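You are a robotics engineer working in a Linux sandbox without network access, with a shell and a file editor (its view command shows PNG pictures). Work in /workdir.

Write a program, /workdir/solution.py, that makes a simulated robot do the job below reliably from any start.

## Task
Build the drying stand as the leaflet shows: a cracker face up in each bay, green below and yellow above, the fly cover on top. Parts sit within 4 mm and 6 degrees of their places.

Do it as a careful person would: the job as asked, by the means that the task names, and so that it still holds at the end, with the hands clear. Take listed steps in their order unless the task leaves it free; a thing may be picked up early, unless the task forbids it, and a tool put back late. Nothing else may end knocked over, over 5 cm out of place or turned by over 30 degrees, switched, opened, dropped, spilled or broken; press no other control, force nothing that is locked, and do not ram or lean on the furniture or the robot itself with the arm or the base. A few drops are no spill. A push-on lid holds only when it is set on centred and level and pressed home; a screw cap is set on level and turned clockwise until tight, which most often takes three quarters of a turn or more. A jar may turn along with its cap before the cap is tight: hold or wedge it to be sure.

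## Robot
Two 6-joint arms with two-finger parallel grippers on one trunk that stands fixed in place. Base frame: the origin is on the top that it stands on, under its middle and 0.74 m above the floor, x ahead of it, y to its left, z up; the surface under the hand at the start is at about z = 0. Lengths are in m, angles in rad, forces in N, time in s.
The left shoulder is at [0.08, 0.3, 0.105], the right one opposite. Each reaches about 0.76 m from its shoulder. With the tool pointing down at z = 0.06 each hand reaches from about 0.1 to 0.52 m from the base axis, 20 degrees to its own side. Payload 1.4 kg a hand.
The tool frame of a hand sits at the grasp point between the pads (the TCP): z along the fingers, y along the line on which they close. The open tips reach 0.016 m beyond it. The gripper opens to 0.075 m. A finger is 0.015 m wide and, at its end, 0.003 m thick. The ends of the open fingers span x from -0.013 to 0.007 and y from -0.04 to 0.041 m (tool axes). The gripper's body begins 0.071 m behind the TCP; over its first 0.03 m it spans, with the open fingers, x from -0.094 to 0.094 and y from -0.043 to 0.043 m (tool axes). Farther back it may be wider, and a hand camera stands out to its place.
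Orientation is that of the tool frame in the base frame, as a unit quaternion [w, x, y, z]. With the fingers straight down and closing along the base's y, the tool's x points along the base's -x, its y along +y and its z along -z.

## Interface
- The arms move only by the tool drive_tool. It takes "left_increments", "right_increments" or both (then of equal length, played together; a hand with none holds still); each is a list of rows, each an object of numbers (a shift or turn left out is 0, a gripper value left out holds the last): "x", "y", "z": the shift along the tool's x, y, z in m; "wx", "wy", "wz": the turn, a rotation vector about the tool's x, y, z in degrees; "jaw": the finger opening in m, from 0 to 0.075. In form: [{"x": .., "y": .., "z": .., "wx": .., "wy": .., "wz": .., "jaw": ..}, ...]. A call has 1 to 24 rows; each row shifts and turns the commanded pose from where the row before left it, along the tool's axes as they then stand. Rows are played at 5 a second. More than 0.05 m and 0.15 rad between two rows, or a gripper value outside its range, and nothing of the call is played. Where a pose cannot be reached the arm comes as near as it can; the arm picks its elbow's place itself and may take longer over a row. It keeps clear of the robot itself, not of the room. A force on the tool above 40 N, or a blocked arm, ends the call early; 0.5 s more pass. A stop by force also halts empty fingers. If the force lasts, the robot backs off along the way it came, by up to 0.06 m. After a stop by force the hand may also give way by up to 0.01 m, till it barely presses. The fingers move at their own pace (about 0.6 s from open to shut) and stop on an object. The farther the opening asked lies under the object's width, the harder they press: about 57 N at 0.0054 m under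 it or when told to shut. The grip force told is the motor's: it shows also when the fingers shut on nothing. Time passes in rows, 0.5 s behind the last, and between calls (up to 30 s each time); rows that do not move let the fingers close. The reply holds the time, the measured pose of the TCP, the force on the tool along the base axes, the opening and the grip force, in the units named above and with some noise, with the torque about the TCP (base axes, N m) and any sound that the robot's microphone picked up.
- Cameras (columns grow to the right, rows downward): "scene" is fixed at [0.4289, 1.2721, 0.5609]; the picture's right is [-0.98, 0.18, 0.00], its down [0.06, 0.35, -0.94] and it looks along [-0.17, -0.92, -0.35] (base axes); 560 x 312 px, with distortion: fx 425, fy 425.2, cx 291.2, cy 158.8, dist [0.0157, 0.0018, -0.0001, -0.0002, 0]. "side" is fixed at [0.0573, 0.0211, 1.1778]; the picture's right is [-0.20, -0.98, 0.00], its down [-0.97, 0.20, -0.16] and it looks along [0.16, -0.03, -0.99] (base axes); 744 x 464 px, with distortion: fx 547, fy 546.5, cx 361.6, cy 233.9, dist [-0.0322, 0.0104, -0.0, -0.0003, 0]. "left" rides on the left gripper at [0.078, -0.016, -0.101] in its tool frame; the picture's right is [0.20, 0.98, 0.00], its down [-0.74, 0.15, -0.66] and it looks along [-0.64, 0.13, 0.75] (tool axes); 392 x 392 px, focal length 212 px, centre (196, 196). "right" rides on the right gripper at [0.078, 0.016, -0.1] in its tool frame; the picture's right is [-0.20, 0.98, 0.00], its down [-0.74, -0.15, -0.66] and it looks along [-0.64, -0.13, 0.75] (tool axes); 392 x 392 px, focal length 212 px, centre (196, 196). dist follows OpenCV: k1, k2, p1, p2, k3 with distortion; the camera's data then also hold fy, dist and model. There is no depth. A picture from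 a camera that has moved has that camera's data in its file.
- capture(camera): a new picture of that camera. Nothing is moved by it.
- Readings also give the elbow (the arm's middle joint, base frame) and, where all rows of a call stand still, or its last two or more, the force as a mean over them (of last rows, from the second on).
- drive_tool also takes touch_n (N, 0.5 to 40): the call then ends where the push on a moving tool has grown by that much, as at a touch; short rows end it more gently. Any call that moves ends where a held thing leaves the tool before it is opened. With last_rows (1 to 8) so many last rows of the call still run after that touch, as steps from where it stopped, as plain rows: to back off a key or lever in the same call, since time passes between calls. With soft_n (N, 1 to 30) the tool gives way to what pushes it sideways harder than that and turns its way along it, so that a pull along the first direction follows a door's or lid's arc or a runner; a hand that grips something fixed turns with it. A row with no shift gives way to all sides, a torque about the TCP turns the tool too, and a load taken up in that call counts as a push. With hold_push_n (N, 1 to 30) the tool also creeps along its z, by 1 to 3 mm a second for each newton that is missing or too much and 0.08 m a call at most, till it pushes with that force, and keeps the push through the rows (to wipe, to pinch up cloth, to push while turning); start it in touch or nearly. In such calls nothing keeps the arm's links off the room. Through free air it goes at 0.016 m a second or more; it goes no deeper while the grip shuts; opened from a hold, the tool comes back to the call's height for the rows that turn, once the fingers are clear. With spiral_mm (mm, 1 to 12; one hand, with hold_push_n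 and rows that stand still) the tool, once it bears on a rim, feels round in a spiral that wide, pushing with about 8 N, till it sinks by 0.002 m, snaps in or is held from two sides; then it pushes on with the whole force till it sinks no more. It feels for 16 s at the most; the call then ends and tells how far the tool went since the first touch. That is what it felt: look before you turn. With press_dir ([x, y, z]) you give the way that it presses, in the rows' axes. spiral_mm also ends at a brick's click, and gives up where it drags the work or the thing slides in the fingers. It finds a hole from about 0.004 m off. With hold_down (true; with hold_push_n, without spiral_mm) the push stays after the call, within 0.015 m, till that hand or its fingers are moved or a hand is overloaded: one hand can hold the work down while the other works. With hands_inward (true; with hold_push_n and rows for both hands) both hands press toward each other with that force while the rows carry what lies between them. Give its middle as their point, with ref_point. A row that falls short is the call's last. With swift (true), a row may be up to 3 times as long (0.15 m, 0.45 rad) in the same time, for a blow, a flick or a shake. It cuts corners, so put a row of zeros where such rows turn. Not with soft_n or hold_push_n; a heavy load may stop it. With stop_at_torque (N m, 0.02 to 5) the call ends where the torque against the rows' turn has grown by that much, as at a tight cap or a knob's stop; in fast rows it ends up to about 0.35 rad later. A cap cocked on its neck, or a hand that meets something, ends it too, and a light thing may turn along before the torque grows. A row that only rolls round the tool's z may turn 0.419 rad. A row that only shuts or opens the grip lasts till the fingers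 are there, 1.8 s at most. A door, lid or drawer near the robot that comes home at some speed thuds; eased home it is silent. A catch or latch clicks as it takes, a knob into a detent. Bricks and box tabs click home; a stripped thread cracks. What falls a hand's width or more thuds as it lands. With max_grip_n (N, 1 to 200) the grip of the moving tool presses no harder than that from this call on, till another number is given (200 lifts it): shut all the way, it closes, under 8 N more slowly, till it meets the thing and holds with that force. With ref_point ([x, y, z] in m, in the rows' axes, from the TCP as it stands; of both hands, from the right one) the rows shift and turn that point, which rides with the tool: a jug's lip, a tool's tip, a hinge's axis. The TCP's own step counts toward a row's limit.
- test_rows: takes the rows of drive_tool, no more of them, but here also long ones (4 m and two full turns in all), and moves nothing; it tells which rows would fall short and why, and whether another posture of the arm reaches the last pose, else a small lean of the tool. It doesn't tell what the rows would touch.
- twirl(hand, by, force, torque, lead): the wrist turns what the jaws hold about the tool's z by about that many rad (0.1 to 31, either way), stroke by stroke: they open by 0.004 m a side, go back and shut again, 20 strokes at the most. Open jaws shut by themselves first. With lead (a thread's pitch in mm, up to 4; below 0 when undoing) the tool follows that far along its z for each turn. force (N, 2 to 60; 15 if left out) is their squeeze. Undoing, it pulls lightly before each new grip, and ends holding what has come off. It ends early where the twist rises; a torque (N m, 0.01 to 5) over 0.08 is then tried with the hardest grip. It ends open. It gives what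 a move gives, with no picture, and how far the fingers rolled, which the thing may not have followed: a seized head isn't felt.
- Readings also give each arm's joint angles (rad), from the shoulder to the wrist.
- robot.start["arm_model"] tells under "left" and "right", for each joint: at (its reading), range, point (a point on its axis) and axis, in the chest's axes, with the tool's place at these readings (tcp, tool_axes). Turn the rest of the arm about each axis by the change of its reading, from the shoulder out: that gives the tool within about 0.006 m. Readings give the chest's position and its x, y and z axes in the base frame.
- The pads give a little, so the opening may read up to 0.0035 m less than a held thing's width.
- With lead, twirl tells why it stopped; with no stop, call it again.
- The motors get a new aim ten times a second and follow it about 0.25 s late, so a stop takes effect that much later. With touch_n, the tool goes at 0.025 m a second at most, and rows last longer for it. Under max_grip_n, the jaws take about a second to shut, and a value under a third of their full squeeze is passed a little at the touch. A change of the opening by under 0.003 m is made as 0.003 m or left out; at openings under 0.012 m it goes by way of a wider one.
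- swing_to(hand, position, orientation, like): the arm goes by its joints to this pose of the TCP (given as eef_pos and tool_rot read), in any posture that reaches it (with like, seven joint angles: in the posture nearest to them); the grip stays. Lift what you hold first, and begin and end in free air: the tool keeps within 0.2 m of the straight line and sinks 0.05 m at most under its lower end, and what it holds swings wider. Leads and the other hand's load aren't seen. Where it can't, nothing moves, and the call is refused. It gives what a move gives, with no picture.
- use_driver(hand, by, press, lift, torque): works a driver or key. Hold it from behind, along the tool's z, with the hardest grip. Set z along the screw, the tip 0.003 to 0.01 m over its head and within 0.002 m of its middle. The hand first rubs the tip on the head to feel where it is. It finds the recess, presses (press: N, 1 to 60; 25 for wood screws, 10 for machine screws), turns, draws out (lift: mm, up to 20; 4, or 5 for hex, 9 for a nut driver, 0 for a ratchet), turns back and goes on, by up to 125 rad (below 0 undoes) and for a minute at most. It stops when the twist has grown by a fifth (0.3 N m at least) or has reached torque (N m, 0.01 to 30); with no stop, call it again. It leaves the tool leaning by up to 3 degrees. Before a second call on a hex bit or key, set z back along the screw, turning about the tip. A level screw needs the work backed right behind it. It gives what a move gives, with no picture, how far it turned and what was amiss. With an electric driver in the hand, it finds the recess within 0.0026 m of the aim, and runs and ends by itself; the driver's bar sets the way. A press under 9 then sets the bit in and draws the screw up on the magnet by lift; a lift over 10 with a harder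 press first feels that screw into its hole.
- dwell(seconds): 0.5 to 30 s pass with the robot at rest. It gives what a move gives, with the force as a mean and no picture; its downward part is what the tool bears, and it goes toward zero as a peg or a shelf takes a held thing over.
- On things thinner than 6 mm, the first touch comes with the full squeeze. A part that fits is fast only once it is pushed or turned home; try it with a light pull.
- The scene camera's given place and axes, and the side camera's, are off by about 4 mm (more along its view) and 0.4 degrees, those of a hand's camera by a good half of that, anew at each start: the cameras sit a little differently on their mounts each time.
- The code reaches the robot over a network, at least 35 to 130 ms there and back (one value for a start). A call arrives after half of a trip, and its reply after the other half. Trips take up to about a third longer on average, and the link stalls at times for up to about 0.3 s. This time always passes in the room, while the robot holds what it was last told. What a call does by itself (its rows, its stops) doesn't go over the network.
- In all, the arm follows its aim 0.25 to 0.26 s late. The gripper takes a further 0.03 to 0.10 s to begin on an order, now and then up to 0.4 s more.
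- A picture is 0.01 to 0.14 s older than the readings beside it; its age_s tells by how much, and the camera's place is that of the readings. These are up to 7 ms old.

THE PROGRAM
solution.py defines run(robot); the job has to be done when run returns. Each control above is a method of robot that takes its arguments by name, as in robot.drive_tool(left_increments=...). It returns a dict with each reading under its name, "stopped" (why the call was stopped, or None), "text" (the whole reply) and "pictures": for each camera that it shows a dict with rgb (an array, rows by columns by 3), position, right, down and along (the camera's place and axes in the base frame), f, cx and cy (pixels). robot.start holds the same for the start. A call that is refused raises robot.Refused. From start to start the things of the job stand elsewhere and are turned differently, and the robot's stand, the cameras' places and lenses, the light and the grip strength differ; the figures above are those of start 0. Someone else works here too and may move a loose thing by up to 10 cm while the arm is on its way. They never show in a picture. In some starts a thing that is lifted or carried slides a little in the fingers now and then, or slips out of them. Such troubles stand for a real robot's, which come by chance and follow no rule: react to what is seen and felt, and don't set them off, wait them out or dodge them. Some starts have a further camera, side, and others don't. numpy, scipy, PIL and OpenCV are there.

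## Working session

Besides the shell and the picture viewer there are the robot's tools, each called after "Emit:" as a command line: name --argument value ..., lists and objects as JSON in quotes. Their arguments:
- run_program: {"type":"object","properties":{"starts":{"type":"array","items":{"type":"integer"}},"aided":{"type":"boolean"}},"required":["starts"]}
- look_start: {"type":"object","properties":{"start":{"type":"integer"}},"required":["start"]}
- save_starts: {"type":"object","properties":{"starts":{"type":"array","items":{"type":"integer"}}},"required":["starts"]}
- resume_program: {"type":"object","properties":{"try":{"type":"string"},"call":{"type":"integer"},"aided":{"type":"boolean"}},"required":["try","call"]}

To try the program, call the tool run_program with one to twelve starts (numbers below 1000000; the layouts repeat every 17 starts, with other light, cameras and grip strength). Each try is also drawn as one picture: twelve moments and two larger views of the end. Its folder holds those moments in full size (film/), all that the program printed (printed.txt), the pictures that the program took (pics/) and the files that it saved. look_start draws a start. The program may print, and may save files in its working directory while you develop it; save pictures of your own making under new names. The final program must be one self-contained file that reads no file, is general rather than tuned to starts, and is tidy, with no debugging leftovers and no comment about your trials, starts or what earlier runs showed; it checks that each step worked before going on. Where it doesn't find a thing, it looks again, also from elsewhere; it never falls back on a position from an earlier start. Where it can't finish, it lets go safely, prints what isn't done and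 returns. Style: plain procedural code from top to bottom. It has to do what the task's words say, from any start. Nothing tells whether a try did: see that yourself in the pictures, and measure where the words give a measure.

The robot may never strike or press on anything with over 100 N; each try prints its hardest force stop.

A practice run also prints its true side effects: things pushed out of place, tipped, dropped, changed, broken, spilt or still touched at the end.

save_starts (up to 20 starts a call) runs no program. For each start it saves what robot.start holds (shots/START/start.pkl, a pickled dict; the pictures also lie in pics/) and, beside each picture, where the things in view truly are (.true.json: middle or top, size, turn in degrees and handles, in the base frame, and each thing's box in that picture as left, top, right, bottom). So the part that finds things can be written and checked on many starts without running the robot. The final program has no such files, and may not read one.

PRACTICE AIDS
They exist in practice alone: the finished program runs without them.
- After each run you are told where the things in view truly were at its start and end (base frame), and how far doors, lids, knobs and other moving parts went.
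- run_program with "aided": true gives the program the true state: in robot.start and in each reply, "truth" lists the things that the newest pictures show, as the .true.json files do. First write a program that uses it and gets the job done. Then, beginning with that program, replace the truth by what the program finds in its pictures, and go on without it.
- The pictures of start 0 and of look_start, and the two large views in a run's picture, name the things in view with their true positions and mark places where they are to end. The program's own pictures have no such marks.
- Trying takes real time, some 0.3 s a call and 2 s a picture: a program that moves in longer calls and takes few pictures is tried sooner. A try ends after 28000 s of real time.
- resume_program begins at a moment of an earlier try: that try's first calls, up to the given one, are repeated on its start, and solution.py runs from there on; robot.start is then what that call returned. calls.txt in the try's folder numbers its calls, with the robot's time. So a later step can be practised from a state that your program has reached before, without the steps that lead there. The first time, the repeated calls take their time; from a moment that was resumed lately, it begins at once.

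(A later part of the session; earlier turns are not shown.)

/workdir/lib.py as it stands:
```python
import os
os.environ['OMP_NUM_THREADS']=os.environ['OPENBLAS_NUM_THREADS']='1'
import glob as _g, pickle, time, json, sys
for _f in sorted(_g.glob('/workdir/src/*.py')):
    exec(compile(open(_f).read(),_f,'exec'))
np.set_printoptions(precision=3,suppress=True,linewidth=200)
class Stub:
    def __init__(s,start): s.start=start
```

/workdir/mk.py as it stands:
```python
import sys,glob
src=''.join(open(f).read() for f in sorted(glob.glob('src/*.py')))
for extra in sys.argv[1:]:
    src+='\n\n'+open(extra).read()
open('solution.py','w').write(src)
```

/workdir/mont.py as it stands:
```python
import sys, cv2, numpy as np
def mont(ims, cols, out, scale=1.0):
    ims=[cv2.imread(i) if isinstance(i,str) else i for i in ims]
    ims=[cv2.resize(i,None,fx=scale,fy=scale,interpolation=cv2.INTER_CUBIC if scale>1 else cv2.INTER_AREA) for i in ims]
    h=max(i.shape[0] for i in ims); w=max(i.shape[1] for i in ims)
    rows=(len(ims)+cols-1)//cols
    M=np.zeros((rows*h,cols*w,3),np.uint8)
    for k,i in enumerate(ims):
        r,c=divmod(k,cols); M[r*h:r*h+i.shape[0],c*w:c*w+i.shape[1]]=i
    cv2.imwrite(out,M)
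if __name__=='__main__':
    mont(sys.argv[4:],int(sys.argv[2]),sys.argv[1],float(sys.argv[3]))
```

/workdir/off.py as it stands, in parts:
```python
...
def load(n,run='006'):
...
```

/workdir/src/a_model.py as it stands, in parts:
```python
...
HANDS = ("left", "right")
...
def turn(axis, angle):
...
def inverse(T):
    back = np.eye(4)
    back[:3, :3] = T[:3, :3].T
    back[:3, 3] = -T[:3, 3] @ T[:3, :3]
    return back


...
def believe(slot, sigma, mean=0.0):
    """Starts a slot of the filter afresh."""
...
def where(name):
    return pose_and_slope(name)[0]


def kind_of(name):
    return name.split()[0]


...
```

```bash
cd /workdir && cat st.py off.py | head -60; cat > t45.py <<'E'
exec(open('off.py').read())
import glob
K={'purple net frame':'purple','red net frame':'red','small green cracker':'green','small yellow cracker':'yellow','white fly cover':'cover'}
Zs={'purple':.064,'red':.12,'green':.066,'yellow':.122,'cover':.154}
rows=[]
for run in sorted(sum([glob.glob(f'runs/{p}_start*') for p in sys.argv[1:]],[])):
    last={}; base=None; fs=sorted(glob.glob(run+'/s*.pkl'))
    for f in fs[120:]:
        d=pickle.load(open(f,'rb'))
        for t in d[4]:
            if t['name']=='drying stand base': base=t
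            k=K.get(t['name'])
            if k and base and abs(t['centre'][2]-Zs[k])<0.0015:
                a=np.radians(base['yaw']); dd=np.array(t['centre'][:2])-base['centre'][:2]
                l=np.array([dd@[np.cos(a),np.sin(a)],dd@[-np.sin(a),np.cos(a)]])*1e3
                b=round(l[0]/78) if k in('green','yellow') else 0
                if np.hypot(*(l-[78*b,0]))<6: last[k,b]=(l-[78*b,0],t['yaw'])
    st=pickle.loads(d[0])
    for a,b in zip((belief,slots,parts,arms,session),st): a.clear(); a.update(b)
    for h in HANDS:
        if h+' give' not in slots: believe(h+' give',np.zeros(6))
    if ('cover',0) not in last: continue
    B=where('base')
    if B[1,0]>0: B=B@turn(Z,np.pi)
    for n in parts:
        k=kind_of(n)
        if k in Zs:
            p=(inverse(B)@where(n))[:3,3]*1e3; b=round(p[0]/78) if k in('green','yellow') else 0
            if (k,b) in last: rows.append((run[5:],k,b,p[:2]-[78*b,0],*last[k,b],p[2]))
pickle.dump(rows,open('v/rows45.pkl','wb'))
for k in Zs:
    r=[x for x in rows if x[1]==k]; bel=np.array([x[3] for x in r]); tr=np.array([x[4] for x in r])
    print(k,len(r),'believed',bel.mean(0).round(2),bel.std(0).round(2),'true',tr.mean(0).round(2),tr.std(0).round(2),'true-bel',(tr-bel).mean(0).round(2),(tr-bel).std(0).round(2),'z',np.mean([x[6] for x in r]).round(2))
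E
python3 t45.py 015 016 017
```

```text
exec(open('/workdir/off.py').read())
def state(run,n):
    st,pic,hand,focus,truth=pickle.load(open(f'/workdir/runs/{run}/s{n:03d}.pkl','rb'))
    for a,b in zip((belief,slots,parts,arms,session),pickle.loads(st)): a.clear(); a.update(b)
    class R:
        def capture(s,camera): return dict(pictures={camera:pic})
    R.dwell=lambda s,seconds: None
    session['robot']=R()
    for h in HANDS:
        if h+' give' not in slots: believe(h+' give',np.zeros(6))
        arms[h].setdefault('bias',np.zeros(6))
    return pic,hand,focus,truth
def truth_frame(truth,base_t):
    B=where('base'); yaw=np.arctan2(B[1,0],B[0,0]); d=(base_t['yaw']*DEG-yaw+np.pi/2)%np.pi-np.pi/2
    return shift(*base_t['centre'][:2])@turn(Z,d)@shift(*-B[:2,3])
def load_survey(run):
    views=[]; truth={}
    for n in range(1,40):
        pic,hand,focus,tr=state(run,n)
        if 'base' in parts: break
        view=capture(hand); view['rgb']=pic['rgb']; absorb(view,[]); views.append(view); keep=n
        for t in tr: truth[t['name'],tuple(t['centre'])]=t
    state(run,keep)
    for h in HANDS: arms[h]=dict(arms[h],q=RESTING.copy(),jaw=0.004)
    return views,truth

_take_readings=take_readings
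def take_readings(r):
    if r is not None: _take_readings(r)
exec(open('/workdir/lib.py').read())
from mont import mont
KIND={'drying stand base':'base','bamboo post':'post','purple net frame':'purple','red net frame':'red','small green cracker':'green','small yellow cracker':'yellow','white fly cover':'cover','post holder':'holder','stand leaflet':'leaflet','cracker board':'board'}
def load(n,run='006'):
    d=pickle.load(open(f'/workdir/runs/{run}_start{n}/survey.pkl','rb'))
    begin(Stub(d['start']))
    views=[dict(develop(v['pic']),camera='camera '+v['camera'].replace('camera','').strip(),arms=v['arms'],rgb=v['pic']['rgb']) for v in d['views']]
    for h in HANDS: arms[h]=dict(arms[h],q=RESTING.copy(),jaw=0.004)
    tr={}
    for t in d['truth']:
        if t['name'] in KIND: tr[KIND[t['name']],tuple(t['centre'])]=t
    return views,tr
MID={'base':14,'post':63.5,'purple':8,'red':8,'green':6,'yellow':6,'cover':26,'holder':10,'board':4}
def errors(tr):
    out=[]; off=0
    for n in parts:
        k=kind_of(n)
        if k not in MID: continue
        T=where(n); c=moved(T,np.array([0,0,MID[k]*MM]))
        opts=[t for (kk,_),t in tr.items() if kk==k]
        if not opts: continue
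        t=min(opts,key=lambda t:norm(c-t['centre']))
        e=(c-t['centre'])*1000-off*(k!='base'); off=e*[1,1,0] if k=='base' else off; dy=(np.arctan2(T[1,0],T[0,0])/DEG-t['yaw']+90*(k!='board'))%180-90
        out.append('%s(%.0f,%.0f,%.0f'%(n,*e)+(' y%.1f)'%dy if k not in('post','green','yellow') else ' t%.0f/%d)'%(np.arccos(min(1,T[2,2]))/DEG,t['tilt'])))
    return ' '.join(out)
def overlay(view,names=None,scale=2):
    now=dict(arms); arms.update(view['arms'])
    names=names or [n for n in in_sight() if kind_of(n) in MID]
    e=outlines(view,names); arms.update(now)
    im=cv2.resize(np.ascontiguousarray(view['rgb'][...,::-1]),None,fx=scale,fy=scale,interpolation=cv2.INTER_CUBIC)
    if len(e['px']):
purple 34 believed [-0.22  0.09] [0.46 0.57] true [-0.09  0.08] [0.56 0.66] true-bel [ 0.13 -0.01] [0.42 0.35] z 55.77
red 34 believed [-0.26 -0.05] [0.39 0.54] true [-0.32  0.  ] [0.58 0.73] true-bel [-0.06  0.05] [0.46 0.41] z 111.59
green 102 believed [-0.15 -0.19] [0.82 0.87] true [0.16 0.4 ] [0.86 0.95] true-bel [0.31 0.59] [0.49 0.76] z 59.83
yellow 102 believed [-0.18  0.43] [0.76 0.77] true [-0.16  0.64] [0.77 0.86] true-bel [0.02 0.21] [0.61 0.66] z 115.56
cover 34 believed [0.32 0.52] [0.76 0.77] true [0.03 0.94] [0.71 0.8 ] true-bel [-0.29  0.42] [0.65 0.61] z 127.69
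```

```bash
cd /workdir && grep -n -B14 -A6 "take red right.*False" runs/017_start64/log.txt | cut -c1-200; echo; grep -n -B14 -A6 "take green 0.*False" runs/017_start68/log.txt | cut -c1-200; echo; grep -n -B8 -A14 ">> search yellow" runs/017_start58/log.txt | cut -c1-200
```

```text
458-430 t578 in_place green 1 (-0.3,0.5,0.2) (0.1,0.2) doubt0 truth[0.274, 0.204, 0.066] err(-0.1,-0.0,-0.0) tilt 0.0/0 True
459-430 t578 >> install ['red']
460-430 t578 << plan_move  -> ('red right jaw26 room45 cost1.1 q(0.1,-0.4,2.5,0.6,-0.1,-0.1)', False) cpu0.1
461-430 t578 >> take red right lean-22 jaw26 room45 q(0.1,-0.4,2.5,0.6,-0.1,-0.1) wary1
462-431 t580 << set_jaw r 26 -> 61.5/0N 25.8/0N cpu0.0
463-432 t584 << travel l(0.0,-0.6,1.5,1.2,0.0,0.0) -> True cpu0.0
464-433 t587 << travel r(0.1,-0.4,2.4,0.8,-0.1,-0.1) -> True cpu0.0
465-434 t587 exam 180r red 216/0.99 d(-0.7,-0.1,0.0) r(0.0,0.0,0.0) truth[0.277, -0.298, 0.008] err(2.4,-0.8,0.0) tilt 0.0/0 yaw-0.1
466-435 t588   glide r by (-0.8,2.7,-24.6) err (-0.7,0.4,-1.3) (0.11,0.15,0.10) F (-0,-1,2) jaw 25.8 
467-436 t588 exam 181r red 199/0.89 d(-0.2,-0.0,0.0) r(0.0,0.0,-0.0) truth[0.277, -0.298, 0.008] err(2.2,-0.9,0.0) tilt 0.0/0 yaw-0.1
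468-437 t590   glide r by (0.5,-0.5,-8.9) err (-0.9,0.5,7.1) (0.10,0.09,0.19) F (-0,-2,0) jaw 25.8 
469-438 t590   glide r by (0.9,-0.5,-7.1) err (-0.9,0.6,7.1) (0.10,0.09,0.19) F (1,0,1) jaw 25.8 
470-439 t592   glide r by (0.0,0.0,12.0) err (-0.5,-0.0,-4.0) (-0.04,0.22,0.09) F (-1,0,-1) jaw 25.8 
471-440 t593   glide r by (0.0,0.0,15.9) err (0.9,0.2,1.1) (0.02,-0.11,0.02) F (-2,-0,-1) jaw 25.8 
472:440 t593 << take red right lean-22 jaw26 room45 q(0.1,-0.4,2.5,0.6,-0.1,-0.1) wary1 -> False cpu0.3
473-440 t593 << plan_move  -> ('red right jaw26 room45 cost1.4 q(-0.4,-0.4,2.7,0.4,-0.4,-0.5)', False) cpu0.1
474-440 t593 >> take red right lean-38 jaw26 room45 q(-0.4,-0.4,2.7,0.4,-0.4,-0.5) wary1
475-441 t594 << set_jaw r 26 -> 61.5/0N 25.8/0N cpu0.0
476-442 t596 << travel r(-0.4,-0.5,2.5,0.6,-0.4,-0.5) -> True cpu0.0
477-443 t596 exam 182r red 217/0.87 d(0.5,-0.4,0.0) r(0.0,0.0,-0.2) truth[0.277, -0.298, 0.008] err(2.7,-1.3,0.0) tilt 0.0/0 yaw-0.3
478-444 t598   glide r by (-0.4,-0.9,-22.9) err (0.0,0.5,0.8) (0.14,-0.16,0.17) F (0,1,1) jaw 25.8 

378-360 t515 exam 142r 143l green 2 40/0.91 71/0.81 d(-0.1,0.8,0.1) r(-0.1,-0.0,0.0) truth[0.332, -0.003, 0.066] err(-0.9,0.5,-0.4) tilt 0.1/0 low post 2 14/0.39
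379-360 t515 << leave green 2 left on purple (341,-4,60) -> True cpu7.6
380-360 t515 in_place green 2 (-0.1,1.0,0.1) (0.8,-0.0) doubt0 truth[0.332, -0.003, 0.066] err(-0.9,0.5,-0.4) tilt 0.1/0 True
381-360 t515 << install ['green 0', 'green 1', 'green 2'] -> green 2 cpu9.9
382-360 t515 >> install ['green 0', 'green 1']
383-360 t515 << plan_move  -> ('green 0 left jaw68 room45 cost1.4 q(-0.6,-0.6,2.6,1.0,-0.2,-0.9)', False) cpu1.4
384-360 t515 >> take green 0 left lean-15 jaw68 room45 q(-0.6,-0.6,2.6,1.0,-0.2,-0.9) wary1
385-361 t519 << set_jaw l 68 -> 68.0/0N 26.0/0N cpu0.0
386-362 t524 << travel r(0.0,-0.6,1.5,1.2,0.0,0.0) -> True cpu0.0
387-363 t528 << travel l(-0.6,-0.6,2.5,1.2,-0.2,-0.9) -> True cpu0.0
388-364 t528 exam 144l green 0 62/0.92 d(-1.1,-0.3,-0.0) r(0.0,-0.1,-0.0) truth[0.148, 0.231, 0.006] err(-1.1,-0.1,-0.2) tilt 3.1/0
389-365 t529   glide l by (-2.5,1.2,-24.9) err (0.9,0.2,21.4) (-0.11,0.01,-0.25) F (0,0,1) jaw 68.0 
390-366 t530   glide l by (-0.9,-0.2,-21.4) err (0.9,0.2,21.4) (-0.11,0.01,-0.25) F (1,1,0) jaw 68.0 
391-367 t531   glide l by (0.0,0.0,-0.4) err (0.5,-0.1,0.4) (0.02,-0.12,0.14) F (0,-0,-1) jaw 68.0 
392:367 t531 << take green 0 left lean-15 jaw68 room45 q(-0.6,-0.6,2.6,1.0,-0.2,-0.9) wary1 -> False cpu0.3
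393-367 t531 << plan_move  -> ('green 1 left jaw75 room45 cost1.4 q(0.3,-0.5,2.6,0.6,-0.4,-1.2)', False) cpu1.6
394-367 t531 >> take green 1 left lean-30 jaw75 room45 q(0.3,-0.5,2.6,0.6,-0.4,-1.2) wary1
395-368 t533 << set_jaw l 75 -> 75.0/0N 26.0/0N cpu0.0
396-369 t537 << travel l(0.3,-0.5,2.5,0.8,-0.4,-1.2) -> True cpu0.0
397-370 t537 exam 145l green 1 70/0.87 d(-0.6,0.6,-0.1) r(0.2,0.0,0.0) truth[0.242, 0.401, 0.012] err(-0.3,-0.2,0.8) tilt 12.5/13
398-371 t538   glide l by (-0.5,-0.2,-20.9) err (0.1,0.5,0.8) (-0.19,-0.17,0.05) F (2,-1,3) jaw 75.0 

682-646 t878 << set_jaw l 62 -> 62.3/0N 26.4/0N cpu0.0
683-647 t880   glide l by (0.0,0.0,12.0) err (-0.5,0.2,0.6) (-0.19,-0.16,-0.00) F (-1,1,-0) jaw 62.3 
684-648 t882   glide l by (0.0,0.0,34.0) err (-0.7,0.9,1.5) (-0.16,-0.07,-0.05) F (-0,1,-1) jaw 62.3 
685-650 t882 exam 250r 251l yellow 0 45/0.72 70/0.91 d(-0.8,0.8,0.0) r(0.0,0.0,0.0) truth[0.325, 0.048, 0.122] err(-0.1,1.1,-0.2) tilt 0.0/0 low yellow 2 26/0.28
686-650 t882 << leave yellow 0 left on red (320,50,116) -> True cpu12.8
687-650 t882 in_place yellow 0 (-0.4,-1.2,0.0) (0.2,-0.9) doubt0 truth[0.325, 0.048, 0.122] err(-0.1,1.1,-0.2) tilt 0.0/0 True
688-650 t882 << install ['yellow 0', 'yellow 2'] -> yellow 0 cpu14.8
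689-650 t882 >> install ['yellow 2']
690:650 t882 >> search yellow 2
691-651 t887 << travel l(0.0,-0.6,1.5,1.2,0.0,0.0) -> True cpu0.0
692-652 t892 << travel r(0.0,-0.6,1.5,1.2,0.0,0.0) -> True cpu0.0
693-653 t897 << travel l(-0.4,-0.1,1.9,1.3,-0.5,1.0) -> True cpu0.0
694-653 t897 << go_to_view left -> True cpu0.5
695-654 t897 look 252l yellow 0 - d(0.0,0.0,-0.0) r(-0.0,-0.0,0.0) truth[0.325, 0.048, 0.122] err(-0.1,1.0,-0.2) tilt 0.0/0
696-655 t901 << travel l(0.0,-0.6,1.5,1.2,0.0,0.0) -> True cpu0.0
697-656 t906 << travel r(1.1,0.6,0.9,0.9,-0.1,1.8) -> True cpu0.0
698-656 t906 << go_to_view right -> True cpu0.4
699-657 t906 look 253r yellow 0 - d(-0.0,0.0,0.0) r(0.0,0.0,-0.0) truth[0.325, 0.048, 0.122] err(-0.1,1.0,-0.2) tilt 0.0/0
700-658 t911 << travel r(0.0,-0.6,1.5,1.2,0.0,0.0) -> True cpu0.1
701-658 t911 << search yellow 2 -> True cpu1.4
702-658 t911 << plan_move  -> ('yellow 2 left jaw75 room45 cost1.3 q(0.1,0.1,2.1,0.6,-0.0,-0.1)', False) cpu1.1
703-658 t911 >> take yellow 2 left lean-15 jaw75 room45 q(0.1,0.1,2.1,0.6,-0.0,-0.1) wary1
704-659 t914 << set_jaw l 75 -> 75.0/0N 26.4/0N cpu0.0
```

```bash
cd /workdir && python3 mk.py && python3 -c "import solution" && grep -nE '^.{121,}$' solution.py; grep -nE "open\(|pickle|truth|imwrite" solution.py; python3 -m pyflakes solution.py 2>&1 | head; cp solution.py final_v1.py; md5sum solution.py
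```

```text
python3.13: No module named pyflakes
d20f99a8ca71e04655e1a73f9ae1bc9f  solution.py
```

Emit:
run_program --starts '[73,74,75,76,77,78,79,80,81,82,83,84]' --aided false

```text
start 73: the program ran to its end; ended at 1061 s after 755 calls; force stops 0; side effects: none; picture: runs/018_start73/film.png
truly, at the start (base frame, m): drying stand base middle [0.34, -0.156, 0.014], turned -91.0 degrees; bamboo post middle [0.243, -0.061, 0.069], turned -92.0 degrees; bamboo post middle [0.242, -0.116, 0.069], turned -92.0 degrees; bamboo post middle [0.24, -0.171, 0.069], turned -92.0 degrees; bamboo post middle [0.238, -0.226, 0.069], turned -92.0 degrees; purple net frame middle [0.308, -0.399, 0.008], turned 11.0 degrees; small green cracker middle [0.118, -0.093, 0.006], turned 43.0 degrees; small green cracker middle [0.371, 0.181, 0.014], turned -23.0 degrees; small green cracker middle [0.48, 0.217, 0.014], turned 115.0 degrees; red net frame middle [0.395, -0.553, 0.008], turned 2.0 degrees; small yellow cracker middle [0.121, 0.064, 0.006], turned 68.0 degrees; small yellow cracker middle [0.332, 0.091, 0.014], turned -129.0 degrees; small yellow cracker middle [0.466, 0.035, 0.011], turned -150.0 degrees; white fly cover middle [0.482, -0.161, 0.026], turned -88.0 degrees; pink cracker sleeve middle [0.411, 0.293, 0.063], turned -90.0 degrees; green cracker sleeve middle [0.411, 0.375, 0.063], turned -90.0 degrees
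truly, at the end (base frame, m): drying stand base middle [0.34, -0.156, 0.014], turned -91.0 degrees; bamboo post middle [0.372, -0.026, 0.072], turned -61.0 degrees; bamboo post middle [0.314, -0.025, 0.072], turned -76.0 degrees; bamboo post middle [0.308, -0.287, 0.072], turned -121.0 degrees; bamboo post middle [0.366, -0.288, 0.072], turned -121.0 degrees; purple net frame middle [0.34, -0.156, 0.064], turned -91.0 degrees; small green cracker middle [0.34, -0.233, 0.066], turned 102.0 degrees; red net frame middle [0.341, -0.156, 0.12], turned 89.0 degrees; small yellow cracker middle [0.34, -0.233, 0.122], turned 8.0 degrees; small yellow cracker middle [0.343, -0.078, 0.122], turned -159.0 degrees; small yellow cracker middle [0.34, -0.156, 0.122], turned 168.0 degrees; white fly cover middle [0.341, -0.157, 0.154], turned -91.0 degrees; pink cracker sleeve middle [0.411, 0.293, 0.063], turned -90.0 degrees; blue tin top middle [0.283, 0.334, 0.026], turned -90.0 degrees; green cracker sleeve middle [0.411, 0.375, 0.063], turned -90.0 degrees; pink cracker sleeve middle [0.493, 0.293, 0.063], turned -90.0 degrees
The drying stand is built.

start 74: the program ran to its end; ended at 1050 s after 778 calls; force stops 0; side effects: none; picture: runs/018_start74/film.png
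truly, at the start (base frame, m): drying stand base middle [0.334, -0.139, 0.014], turned -90.0 degrees; bamboo post middle [0.221, -0.113, 0.069], turned -110.0 degrees; bamboo post middle [0.202, -0.165, 0.069], turned -110.0 degrees; bamboo post middle [0.184, -0.217, 0.069], turned -110.0 degrees; bamboo post middle [0.165, -0.269, 0.069], turned -110.0 degrees; purple net frame middle [0.36, -0.395, 0.008], turned 0.0 degrees; small green cracker middle [0.299, 0.197, 0.013], turned -21.0 degrees; small green cracker middle [0.054, 0.119, 0.006], turned -19.0 degrees; small green cracker middle [0.453, 0.205, 0.013], turned -137.0 degrees; red net frame middle [0.476, -0.572, 0.008], turned -162.0 degrees; small yellow cracker middle [0.165, 0.002, 0.006], turned 23.0 degrees; small yellow cracker middle [0.362, 0.071, 0.014], turned 13.0 degrees; small yellow cracker middle [0.447, 0.076, 0.014], turned 83.0 degrees; white fly cover middle [0.469, -0.172, 0.026], turned 85.0 degrees; pink cracker sleeve middle [0.411, 0.293, 0.063], turned -90.0 degrees; green cracker sleeve middle [0.411, 0.375, 0.063], turned -90.0 degrees
truly, at the end (base frame, m): drying stand base middle [0.334, -0.139, 0.014], turned -90.0 degrees; bamboo post middle [0.363, -0.27, 0.072], turned -149.0 degrees; bamboo post middle [0.362, -0.008, 0.072], turned -119.0 degrees; bamboo post middle [0.305, -0.271, 0.072], turned -180.0 degrees; bamboo post middle [0.304, -0.009, 0.072], turned -89.0 degrees; purple net frame middle [0.333, -0.139, 0.064], turned 90.0 degrees; small green cracker middle [0.334, -0.139, 0.066], turned -130.0 degrees; small green cracker middle [0.333, -0.217, 0.066], turned 86.0 degrees; small green cracker middle [0.333, -0.062, 0.066], turned -153.0 degrees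; red net frame middle [0.333, -0.139, 0.12], turned -90.0 degrees; small yellow cracker middle [0.334, -0.217, 0.122], turned -52.0 degrees; small yellow cracker middle [0.333, -0.061, 0.122], turned 58.0 degrees; small yellow cracker middle [0.334, -0.14, 0.122], turned 54.0 degrees; white fly cover middle [0.334, -0.138, 0.154], turned 90.0 degrees; pink cracker sleeve middle [0.411, 0.293, 0.063], turned -90.0 degrees; blue tin top middle [0.283, 0.334, 0.026], turned -90.0 degrees
The left arm did not get where it was sent: stopped in row 5 (left hand): the held thing left the tool; the commanded pose is now the measured one
The drying stand is built.

start 75: the program ran to its end; ended at 1076 s after 799 calls; force stops 0; side effects: none; picture: runs/018_start75/film.png
truly, at the start (base frame, m): drying stand base middle [0.325, 0.048, 0.014], turned -92.0 degrees; bamboo post middle [0.228, 0.143, 0.069], turned -90.0 degrees; bamboo post middle [0.228, 0.088, 0.069], turned -90.0 degrees; bamboo post middle [0.228, 0.033, 0.069], turned -90.0 degrees; bamboo post middle [0.228, -0.022, 0.069], turned -90.0 degrees; purple net frame middle [0.338, -0.176, 0.008], turned -5.0 degrees; small green cracker middle [0.548, 0.359, 0.006], turned -169.0 degrees; small green cracker middle [0.149, 0.208, 0.006], turned -151.0 degrees; small green cracker middle [0.453, 0.339, 0.014], turned 33.0 degrees; red net frame middle [0.342, -0.378, 0.008], turned -32.0 degrees; small yellow cracker middle [0.144, 0.084, 0.006], turned -35.0 degrees; small yellow cracker middle [0.371, 0.325, 0.014], turned -7.0 degrees; small yellow cracker middle [0.49, 0.239, 0.011], turned 87.0 degrees; white fly cover middle [0.481, 0.038, 0.026], turned -92.0 degrees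; cracker board middle [0.368, 0.328, 0.004], turned -86.0 degrees; pink cracker sleeve middle [0.411, 0.493, 0.063], turned -90.0 degrees
truly, at the end (base frame, m): drying stand base middle [0.325, 0.048, 0.014], turned -92.0 degrees; bamboo post middle [0.359, 0.178, 0.072], turned -62.0 degrees; bamboo post middle [0.291, -0.083, 0.072], turned -122.0 degrees; bamboo post middle [0.301, 0.179, 0.072], turned -17.0 degrees; bamboo post middle [0.349, -0.085, 0.072], turned -107.0 degrees; purple net frame middle [0.325, 0.048, 0.064], turned -92.0 degrees; small green cracker middle [0.323, -0.029, 0.066], turned 55.0 degrees; small green cracker middle [0.326, 0.047, 0.066], turned 87.0 degrees; small green cracker middle [0.328, 0.124, 0.066], turned -119.0 degrees; red net frame middle [0.324, 0.048, 0.12], turned 88.0 degrees; small yellow cracker middle [0.326, 0.048, 0.122], turned 8.0 degrees; small yellow cracker middle [0.33, 0.126, 0.122], turned -69.0 degrees; small yellow cracker middle [0.322, -0.03, 0.122], turned 110.0 degrees; white fly cover middle [0.327, 0.048, 0.154], turned -92.0 degrees; cracker board middle [0.368, 0.328, 0.004], turned -86.0 degrees; pink cracker sleeve middle [0.411, 0.493, 0.063], turned -90.0 degrees
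The drying stand is built.

start 76: the program ran to its end; ended at 1065 s after 782 calls; force stops 0; side effects: none; picture: runs/018_start76/film.png
truly, at the start (base frame, m): drying stand base middle [0.337, 0.052, 0.014], turned -87.0 degrees; bamboo post middle [0.184, 0.094, 0.069], turned -80.0 degrees; bamboo post middle [0.193, 0.04, 0.069], turned -80.0 degrees; bamboo post middle [0.203, -0.014, 0.069], turned -80.0 degrees; bamboo post middle [0.212, -0.068, 0.069], turned -80.0 degrees; purple net frame middle [0.376, -0.168, 0.008], turned 0.0 degrees; small green cracker middle [0.234, 0.352, 0.011], turned 159.0 degrees; small green cracker middle [0.341, 0.393, 0.014], turned 30.0 degrees; small green cracker middle [0.612, 0.399, 0.006], turned 102.0 degrees; red net frame middle [0.313, -0.314, 0.008], turned 9.0 degrees; small yellow cracker middle [0.365, 0.286, 0.014], turned -160.0 degrees; small yellow cracker middle [0.078, 0.156, 0.006], turned 155.0 degrees; small yellow cracker middle [0.48, 0.258, 0.012], turned 171.0 degrees; white fly cover middle [0.476, 0.042, 0.026], turned -88.0 degrees; cracker board middle [0.371, 0.343, 0.004], turned -85.0 degrees; pink cracker sleeve middle [0.411, 0.493, 0.063], turned -90.0 degrees
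truly, at the end (base frame, m): drying stand base middle [0.337, 0.052, 0.014], turned -87.0 degrees; bamboo post middle [0.359, 0.185, 0.072], turned -42.0 degrees; bamboo post middle [0.315, -0.081, 0.072], turned -162.0 degrees; bamboo post middle [0.301, 0.181, 0.072], turned -42.0 degrees; bamboo post middle [0.373, -0.077, 0.072], turned -102.0 degrees; purple net frame middle [0.336, 0.052, 0.064], turned 93.0 degrees; small green cracker middle [0.333, 0.13, 0.066], turned 67.0 degrees; small green cracker middle [0.337, 0.053, 0.066], turned -87.0 degrees; small green cracker middle [0.342, -0.027, 0.066], turned 0.0 degrees; red net frame middle [0.337, 0.052, 0.12], turned 93.0 degrees; small yellow cracker middle [0.332, 0.13, 0.122], turned 158.0 degrees; small yellow cracker middle [0.337, 0.053, 0.122], turned 98.0 degrees; small yellow cracker middle [0.341, -0.027, 0.122], turned -162.0 degrees; white fly cover middle [0.338, 0.052, 0.154], turned -87.0 degrees; cracker board middle [0.371, 0.343, 0.004], turned -85.0 degrees; pink cracker sleeve middle [0.411, 0.493, 0.063], turned -90.0 degrees
The right arm did not get where it was sent: stopped in row 5 (right hand): the held thing left the tool; the commanded pose is now the measured one
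The drying stand is built.

start 77: the program ran to its end; ended at 1033 s after 726 calls; force stops 0; side effects: none; picture: runs/018_start77/film.png
truly, at the start (base frame, m): drying stand base middle [0.338, -0.055, 0.014], turned -95.0 degrees; bamboo post middle [0.175, 0.098, 0.069], turned -79.0 degrees; bamboo post middle [0.185, 0.044, 0.069], turned -79.0 degrees; bamboo post middle [0.196, -0.01, 0.069], turned -79.0 degrees; bamboo post middle [0.206, -0.064, 0.069], turned -79.0 degrees; purple net frame middle [0.351, -0.304, 0.008], turned 5.0 degrees; small green cracker middle [0.294, 0.262, 0.014], turned -94.0 degrees; small green cracker middle [0.404, 0.236, 0.014], turned 168.0 degrees; small green cracker middle [0.512, 0.24, 0.012], turned -35.0 degrees; red net frame middle [0.253, -0.482, 0.008], turned -22.0 degrees; small yellow cracker middle [0.155, 0.191, 0.006], turned -124.0 degrees; small yellow cracker middle [0.346, 0.152, 0.014], turned -140.0 degrees; small yellow cracker middle [0.487, 0.134, 0.014], turned 93.0 degrees; white fly cover middle [0.478, -0.04, 0.026], turned -90.0 degrees; pink cracker sleeve middle [0.411, 0.393, 0.063], turned -90.0 degrees; cracker board middle [0.375, 0.212, 0.004], turned -94.0 degrees
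truly, at the end (base frame, m): drying stand base middle [0.338, -0.055, 0.014], turned -95.0 degrees; bamboo post middle [0.298, -0.183, 0.072], turned -155.0 degrees; bamboo post middle [0.321, 0.078, 0.072], turned -65.0 degrees; bamboo post middle [0.356, -0.188, 0.072], turned -125.0 degrees; bamboo post middle [0.378, 0.073, 0.072], turned -50.0 degrees; purple net frame middle [0.339, -0.055, 0.064], turned 85.0 degrees; small green cracker middle [0.345, 0.022, 0.066], turned 96.0 degrees; small green cracker middle [0.338, -0.054, 0.066], turned 73.0 degrees; red net frame middle [0.339, -0.054, 0.12], turned 85.0 degrees; small yellow cracker middle [0.338, -0.054, 0.122], turned 159.0 degrees; small yellow cracker middle [0.346, 0.023, 0.122], turned -100.0 degrees; small yellow cracker middle [0.332, -0.132, 0.122], turned 88.0 degrees; white fly cover middle [0.339, -0.055, 0.154], turned -95.0 degrees; pink cracker sleeve middle [0.411, 0.393, 0.063], turned -90.0 degrees; blue tin top middle [0.283, 0.434, 0.026], turned -90.0 degrees; green cracker sleeve middle [0.411, 0.475, 0.063], turned -90.0 degrees
The drying stand is built.

start 78: the program ran to its end; ended at 1144 s after 788 calls; force stops 0; side effects: none; picture: runs/018_start78/film.png
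truly, at the start (base frame, m): drying stand base middle [0.347, 0.169, 0.014], turned -92.0 degrees; bamboo post middle [0.233, 0.223, 0.069], turned -90.0 degrees; bamboo post middle [0.233, 0.168, 0.069], turned -90.0 degrees; bamboo post middle [0.233, 0.113, 0.069], turned -90.0 degrees; bamboo post middle [0.233, 0.058, 0.069], turned -90.0 degrees; purple net frame middle [0.354, -0.083, 0.008], turned 2.0 degrees; small green cracker middle [0.142, 0.411, 0.006], turned -17.0 degrees; small green cracker middle [0.289, 0.485, 0.014], turned -76.0 degrees; small green cracker middle [0.573, 0.419, 0.006], turned -55.0 degrees; red net frame middle [0.342, -0.27, 0.008], turned -29.0 degrees; small yellow cracker middle [0.157, 0.26, 0.006], turned -11.0 degrees; small yellow cracker middle [0.148, 0.093, 0.006], turned -126.0 degrees; small yellow cracker middle [0.483, 0.353, 0.013], turned -154.0 degrees; white fly cover middle [0.473, 0.156, 0.026], turned -89.0 degrees; cracker board middle [0.356, 0.422, 0.004], turned -90.0 degrees; post holder middle [0.233, 0.141, 0.01], turned -90.0 degrees
truly, at the end (base frame, m): drying stand base middle [0.347, 0.169, 0.014], turned -92.0 degrees; bamboo post middle [0.381, 0.299, 0.072], turned -62.0 degrees; bamboo post middle [0.322, 0.301, 0.072], turned -47.0 degrees; bamboo post middle [0.371, 0.037, 0.072], turned -92.0 degrees; purple net frame middle [0.347, 0.168, 0.064], turned -92.0 degrees; small green cracker middle [0.347, 0.168, 0.066], turned -64.0 degrees; small green cracker middle [0.35, 0.245, 0.066], turned -138.0 degrees; small green cracker middle [0.344, 0.091, 0.066], turned -117.0 degrees; red net frame middle [0.347, 0.169, 0.12], turned 88.0 degrees; small yellow cracker middle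 [0.35, 0.248, 0.122], turned 62.0 degrees; small yellow cracker middle [0.348, 0.169, 0.122], turned -157.0 degrees; small yellow cracker middle [0.343, 0.091, 0.122], turned -171.0 degrees; white fly cover middle [0.347, 0.169, 0.154], turned -92.0 degrees; cracker board middle [0.356, 0.422, 0.004], turned -90.0 degrees; post holder middle [0.233, 0.141, 0.01], turned -90.0 degrees; pink cracker sleeve middle [0.411, 0.593, 0.063], turned -90.0 degrees
The drying stand is built.

start 79: the program ran to its end; ended at 1094 s after 773 calls; force stops 0; side effects: none; picture: runs/018_start79/film.png
truly, at the start (base frame, m): drying stand base middle [0.35, 0.04, 0.014], turned -90.0 degrees; bamboo post middle [0.184, 0.122, 0.069], turned -88.0 degrees; bamboo post middle [0.186, 0.067, 0.069], turned -88.0 degrees; bamboo post middle [0.188, 0.013, 0.069], turned -88.0 degrees; bamboo post middle [0.19, -0.042, 0.069], turned -88.0 degrees; purple net frame middle [0.362, -0.193, 0.008], turned 11.0 degrees; small green cracker middle [0.17, 0.365, 0.01], turned 167.0 degrees; small green cracker middle [0.277, 0.414, 0.014], turned -95.0 degrees; small green cracker middle [0.521, 0.326, 0.006], turned 107.0 degrees; red net frame middle [0.403, -0.382, 0.008], turned 158.0 degrees; small yellow cracker middle [0.188, 0.276, 0.011], turned 44.0 degrees; small yellow cracker middle [0.404, 0.421, 0.014], turned 95.0 degrees; small yellow cracker middle [0.425, 0.277, 0.014], turned -155.0 degrees; white fly cover middle [0.48, 0.053, 0.026], turned -92.0 degrees; cracker board middle [0.322, 0.339, 0.004], turned -79.0 degrees; pink cracker sleeve middle [0.411, 0.493, 0.063], turned -90.0 degrees
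truly, at the end (base frame, m): drying stand base middle [0.35, 0.04, 0.014], turned -90.0 degrees; bamboo post middle [0.379, 0.172, 0.072], turned -60.0 degrees; bamboo post middle [0.322, 0.171, 0.072], turned -60.0 degrees; bamboo post middle [0.321, -0.091, 0.072], turned 180.0 degrees; bamboo post middle [0.379, -0.091, 0.072], turned -135.0 degrees; purple net frame middle [0.349, 0.04, 0.064], turned 90.0 degrees; small green cracker middle [0.351, 0.118, 0.066], turned -9.0 degrees; small green cracker middle [0.349, 0.041, 0.066], turned 129.0 degrees; small green cracker middle [0.351, -0.039, 0.066], turned -28.0 degrees; red net frame middle [0.35, 0.04, 0.12], turned -90.0 degrees; small yellow cracker middle [0.35, 0.12, 0.122], turned 107.0 degrees; small yellow cracker middle [0.35, 0.04, 0.122], turned -36.0 degrees; small yellow cracker middle [0.349, -0.038, 0.122], turned -140.0 degrees; white fly cover middle [0.351, 0.04, 0.154], turned -90.0 degrees; cracker board middle [0.321, 0.339, 0.004], turned -79.0 degrees; pink cracker sleeve middle [0.411, 0.493, 0.063], turned -90.0 degrees
The right arm did not get where it was sent: stopped in row 5 (right hand): the held thing left the tool; the commanded pose is now the measured one
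The drying stand is built.

start 80: the program ran to its end; ended at 1199 s after 813 calls; force stops 0; side effects: none; picture: runs/018_start80/film.png
truly, at the start (base frame, m): drying stand base middle [0.343, -0.047, 0.014], turned -86.0 degrees; bamboo post middle [0.224, 0.072, 0.069], turned -87.0 degrees; bamboo post middle [0.227, 0.017, 0.069], turned -87.0 degrees; bamboo post middle [0.229, -0.038, 0.069], turned -87.0 degrees; bamboo post middle [0.232, -0.093, 0.069], turned -87.0 degrees; purple net frame middle [0.37, -0.269, 0.008], turned -3.0 degrees; small green cracker middle [0.305, 0.286, 0.014], turned -170.0 degrees; small green cracker middle [0.548, 0.261, 0.006], turned -91.0 degrees; small green cracker middle [0.405, 0.277, 0.014], turned 114.0 degrees; red net frame middle [0.347, -0.489, 0.008], turned -58.0 degrees; small yellow cracker middle [0.125, -0.142, 0.006], turned 19.0 degrees; small yellow cracker middle [0.288, 0.184, 0.014], turned -4.0 degrees; small yellow cracker middle [0.16, 0.238, 0.006], turned -120.0 degrees; white fly cover middle [0.478, -0.04, 0.026], turned -90.0 degrees; pink cracker sleeve middle [0.411, 0.393, 0.063], turned -90.0 degrees; cracker board middle [0.362, 0.227, 0.004], turned -90.0 degrees
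truly, at the end (base frame, m): drying stand base middle [0.343, -0.047, 0.014], turned -86.0 degrees; bamboo post middle [0.306, 0.081, 0.072], turned -87.0 degrees; bamboo post middle [0.323, -0.18, 0.072], turned -176.0 degrees; bamboo post middle [0.363, 0.085, 0.072], turned -57.0 degrees; bamboo post middle [0.381, -0.176, 0.072], turned -116.0 degrees; purple net frame middle [0.343, -0.047, 0.064], turned 94.0 degrees; small green cracker middle [0.338, 0.03, 0.066], turned 15.0 degrees; small green cracker middle [0.346, -0.049, 0.066], turned -3.0 degrees; red net frame middle [0.343, -0.047, 0.12], turned 94.0 degrees; small yellow cracker middle [0.35, -0.125, 0.122], turned 38.0 degrees; small yellow cracker middle [0.344, -0.048, 0.122], turned 15.0 degrees; small yellow cracker middle [0.337, 0.031, 0.122], turned 78.0 degrees; white fly cover middle [0.343, -0.047, 0.154], turned -86.0 degrees; pink cracker sleeve middle [0.411, 0.393, 0.063], turned -90.0 degrees; blue tin top middle [0.283, 0.434, 0.026], turned -90.0 degrees; green cracker sleeve middle [0.411, 0.475, 0.063], turned -90.0 degrees
The drying stand is built.

start 81: the program ran to its end; ended at 1026 s after 718 calls; force stops 0; side effects: none; picture: runs/018_start81/film.png
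truly, at the start (base frame, m): drying stand base middle [0.276, 0.126, 0.014], turned -89.0 degrees; bamboo post middle [0.164, 0.16, 0.069], turned -86.0 degrees; bamboo post middle [0.169, 0.105, 0.069], turned -86.0 degrees; bamboo post middle [0.173, 0.05, 0.069], turned -86.0 degrees; bamboo post middle [0.177, -0.004, 0.069], turned -86.0 degrees; purple net frame middle [0.296, -0.102, 0.008], turned -3.0 degrees; small green cracker middle [0.139, 0.415, 0.006], turned -31.0 degrees; small green cracker middle [0.32, 0.432, 0.014], turned -22.0 degrees; small green cracker middle [0.227, 0.433, 0.014], turned -14.0 degrees; red net frame middle [0.277, -0.298, 0.008], turned -162.0 degrees; small yellow cracker middle [0.447, 0.406, 0.013], turned 5.0 degrees; small yellow cracker middle [0.031, 0.142, 0.006], turned -17.0 degrees; small yellow cracker middle [0.41, 0.292, 0.012], turned -108.0 degrees; white fly cover middle [0.416, 0.092, 0.026], turned -92.0 degrees; cracker board middle [0.319, 0.389, 0.004], turned -92.0 degrees; pink cracker sleeve middle [0.361, 0.543, 0.063], turned -90.0 degrees
truly, at the end (base frame, m): drying stand base middle [0.276, 0.126, 0.014], turned -89.0 degrees; bamboo post middle [0.303, 0.258, 0.072], turned -44.0 degrees; bamboo post middle [0.245, 0.257, 0.072], turned -29.0 degrees; bamboo post middle [0.248, -0.005, 0.072], turned -89.0 degrees; bamboo post middle [0.306, -0.004, 0.072], turned -74.0 degrees; purple net frame middle [0.275, 0.126, 0.064], turned -89.0 degrees; small green cracker middle [0.277, 0.049, 0.066], turned 14.0 degrees; small green cracker middle [0.275, 0.203, 0.066], turned -80.0 degrees; small green cracker middle [0.276, 0.125, 0.066], turned -148.0 degrees; red net frame middle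 [0.276, 0.126, 0.12], turned -90.0 degrees; small yellow cracker middle [0.276, 0.126, 0.122], turned -68.0 degrees; small yellow cracker middle [0.275, 0.204, 0.122], turned 88.0 degrees; small yellow cracker middle [0.275, 0.048, 0.122], turned -61.0 degrees; white fly cover middle [0.276, 0.124, 0.154], turned -90.0 degrees; cracker board middle [0.319, 0.389, 0.004], turned -92.0 degrees; pink cracker sleeve middle [0.361, 0.543, 0.063], turned -90.0 degrees
The drying stand is built.

start 82: the program ran to its end; ended at 1007 s after 709 calls; force stops 0; side effects: none; picture: runs/018_start82/film.png
truly, at the start (base frame, m): drying stand base middle [0.356, -0.024, 0.014], turned -90.0 degrees; bamboo post middle [0.245, 0.031, 0.069], turned -96.0 degrees; bamboo post middle [0.239, -0.023, 0.069], turned -96.0 degrees; bamboo post middle [0.233, -0.078, 0.069], turned -96.0 degrees; bamboo post middle [0.227, -0.133, 0.069], turned -96.0 degrees; purple net frame middle [0.32, -0.299, 0.008], turned 6.0 degrees; small green cracker middle [0.227, 0.28, 0.013], turned -134.0 degrees; small green cracker middle [0.163, 0.122, 0.006], turned -25.0 degrees; small green cracker middle [0.558, 0.296, 0.006], turned -35.0 degrees; red net frame middle [0.362, -0.493, 0.008], turned 163.0 degrees; small yellow cracker middle [0.152, -0.047, 0.006], turned 125.0 degrees; small yellow cracker middle [0.356, 0.179, 0.014], turned 10.0 degrees; small yellow cracker middle [0.403, 0.266, 0.014], turned 48.0 degrees; white fly cover middle [0.478, -0.04, 0.026], turned -90.0 degrees; pink cracker sleeve middle [0.411, 0.393, 0.063], turned -90.0 degrees; cracker board middle [0.356, 0.222, 0.004], turned -90.0 degrees
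truly, at the end (base frame, m): drying stand base middle [0.356, -0.024, 0.014], turned -90.0 degrees; bamboo post middle [0.385, 0.107, 0.072], turned -75.0 degrees; bamboo post middle [0.385, -0.155, 0.072], turned -135.0 degrees; bamboo post middle [0.327, 0.107, 0.072], turned 0.0 degrees; bamboo post middle [0.327, -0.155, 0.072], turned -105.0 degrees; purple net frame middle [0.356, -0.024, 0.064], turned 90.0 degrees; small green cracker middle [0.357, 0.055, 0.066], turned 75.0 degrees; small green cracker middle [0.356, -0.102, 0.066], turned -70.0 degrees; small green cracker middle [0.357, -0.024, 0.066], turned -96.0 degrees; red net frame middle [0.355, -0.024, 0.12], turned -90.0 degrees; small yellow cracker middle [0.357, -0.101, 0.122], turned 140.0 degrees; small yellow cracker middle [0.356, 0.053, 0.122], turned 55.0 degrees; small yellow cracker middle [0.357, -0.024, 0.122], turned -27.0 degrees; white fly cover middle [0.356, -0.024, 0.154], turned -89.0 degrees; pink cracker sleeve middle [0.411, 0.393, 0.063], turned -90.0 degrees; blue tin top middle [0.283, 0.434, 0.026], turned -90.0 degrees
The drying stand is built.

start 83: the program ran to its end; ended at 911 s after 675 calls; force stops 0; side effects: none; picture: runs/018_start83/film.png
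truly, at the start (base frame, m): drying stand base middle [0.332, -0.152, 0.014], turned -90.0 degrees; bamboo post middle [0.229, -0.111, 0.069], turned -113.0 degrees; bamboo post middle [0.208, -0.161, 0.069], turned -113.0 degrees; bamboo post middle [0.187, -0.212, 0.069], turned -113.0 degrees; bamboo post middle [0.165, -0.263, 0.069], turned -112.0 degrees; purple net frame middle [0.322, -0.368, 0.008], turned -179.0 degrees; small green cracker middle [0.351, 0.159, 0.014], turned -96.0 degrees; small green cracker middle [0.064, 0.127, 0.006], turned -118.0 degrees; small green cracker middle [0.451, 0.216, 0.012], turned -93.0 degrees; red net frame middle [0.439, -0.588, 0.008], turned 45.0 degrees; small yellow cracker middle [0.271, 0.079, 0.014], turned -60.0 degrees; small yellow cracker middle [0.538, 0.125, 0.006], turned 62.0 degrees; small yellow cracker middle [0.082, -0.096, 0.006], turned 104.0 degrees; white fly cover middle [0.465, -0.134, 0.026], turned -94.0 degrees; pink cracker sleeve middle [0.411, 0.293, 0.063], turned -90.0 degrees; green cracker sleeve middle [0.411, 0.375, 0.063], turned -90.0 degrees
truly, at the end (base frame, m): drying stand base middle [0.332, -0.152, 0.014], turned -90.0 degrees; bamboo post middle [0.36, -0.021, 0.072], turned -90.0 degrees; bamboo post middle [0.361, -0.283, 0.072], turned -89.0 degrees; bamboo post middle [0.303, -0.021, 0.072], turned 0.0 degrees; bamboo post middle [0.303, -0.283, 0.072], turned -104.0 degrees; purple net frame middle [0.332, -0.152, 0.064], turned -90.0 degrees; small green cracker middle [0.332, -0.153, 0.066], turned 144.0 degrees; small green cracker middle [0.333, -0.232, 0.066], turned 63.0 degrees; small green cracker middle [0.33, -0.076, 0.066], turned -153.0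 degrees; red net frame middle [0.332, -0.151, 0.12], turned 90.0 degrees; small yellow cracker middle [0.332, -0.152, 0.122], turned -76.0 degrees; small yellow cracker middle [0.334, -0.074, 0.122], turned 48.0 degrees; small yellow cracker middle [0.333, -0.229, 0.122], turned 14.0 degrees; white fly cover middle [0.333, -0.152, 0.154], turned -90.0 degrees; pink cracker sleeve middle [0.411, 0.293, 0.063], turned -90.0 degrees; blue tin top middle [0.283, 0.334, 0.026], turned -90.0 degrees
The drying stand is built.

start 84: the program ran to its end; ended at 1112 s after 747 calls; force stops 0; side effects: none; picture: runs/018_start84/film.png
truly, at the start (base frame, m): drying stand base middle [0.352, 0.054, 0.014], turned -92.0 degrees; bamboo post middle [0.25, 0.171, 0.069], turned -92.0 degrees; bamboo post middle [0.248, 0.116, 0.069], turned -92.0 degrees; bamboo post middle [0.247, 0.061, 0.069], turned -92.0 degrees; bamboo post middle [0.245, 0.006, 0.069], turned -92.0 degrees; purple net frame middle [0.372, -0.169, 0.008], turned -4.0 degrees; small green cracker middle [0.199, 0.376, 0.014], turned 143.0 degrees; small green cracker middle [0.317, 0.389, 0.014], turned -25.0 degrees; small green cracker middle [0.537, 0.393, 0.006], turned -8.0 degrees; red net frame middle [0.29, -0.328, 0.008], turned -15.0 degrees; small yellow cracker middle [0.116, 0.064, 0.006], turned -98.0 degrees; small yellow cracker middle [0.28, 0.305, 0.014], turned -13.0 degrees; small yellow cracker middle [0.394, 0.296, 0.014], turned 75.0 degrees; white fly cover middle [0.479, 0.029, 0.026], turned -89.0 degrees; cracker board middle [0.314, 0.346, 0.004], turned -95.0 degrees; pink cracker sleeve middle [0.411, 0.493, 0.063], turned -90.0 degrees
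truly, at the end (base frame, m): drying stand base middle [0.352, 0.054, 0.014], turned -92.0 degrees; bamboo post middle [0.385, 0.185, 0.072], turned -62.0 degrees; bamboo post middle [0.319, -0.076, 0.072], turned -152.0 degrees; bamboo post middle [0.327, 0.186, 0.072], turned -16.0 degrees; bamboo post middle [0.376, -0.077, 0.072], turned -122.0 degrees; purple net frame middle [0.352, 0.054, 0.064], turned -92.0 degrees; small green cracker middle [0.352, 0.054, 0.066], turned 126.0 degrees; small green cracker middle [0.356, 0.131, 0.066], turned -86.0 degrees; small green cracker middle [0.351, -0.023, 0.066], turned -130.0 degrees; red net frame middle [0.351, 0.054, 0.12], turned 88.0 degrees; small yellow cracker middle [0.35, -0.023, 0.122], turned -175.0 degrees; small yellow cracker middle [0.356, 0.131, 0.122], turned -59.0 degrees; small yellow cracker middle [0.352, 0.054, 0.122], turned 13.0 degrees; white fly cover middle [0.352, 0.054, 0.154], turned -92.0 degrees; cracker board middle [0.314, 0.346, 0.004], turned -95.0 degrees; pink cracker sleeve middle [0.411, 0.493, 0.063], turned -90.0 degrees
The drying stand is built.
```

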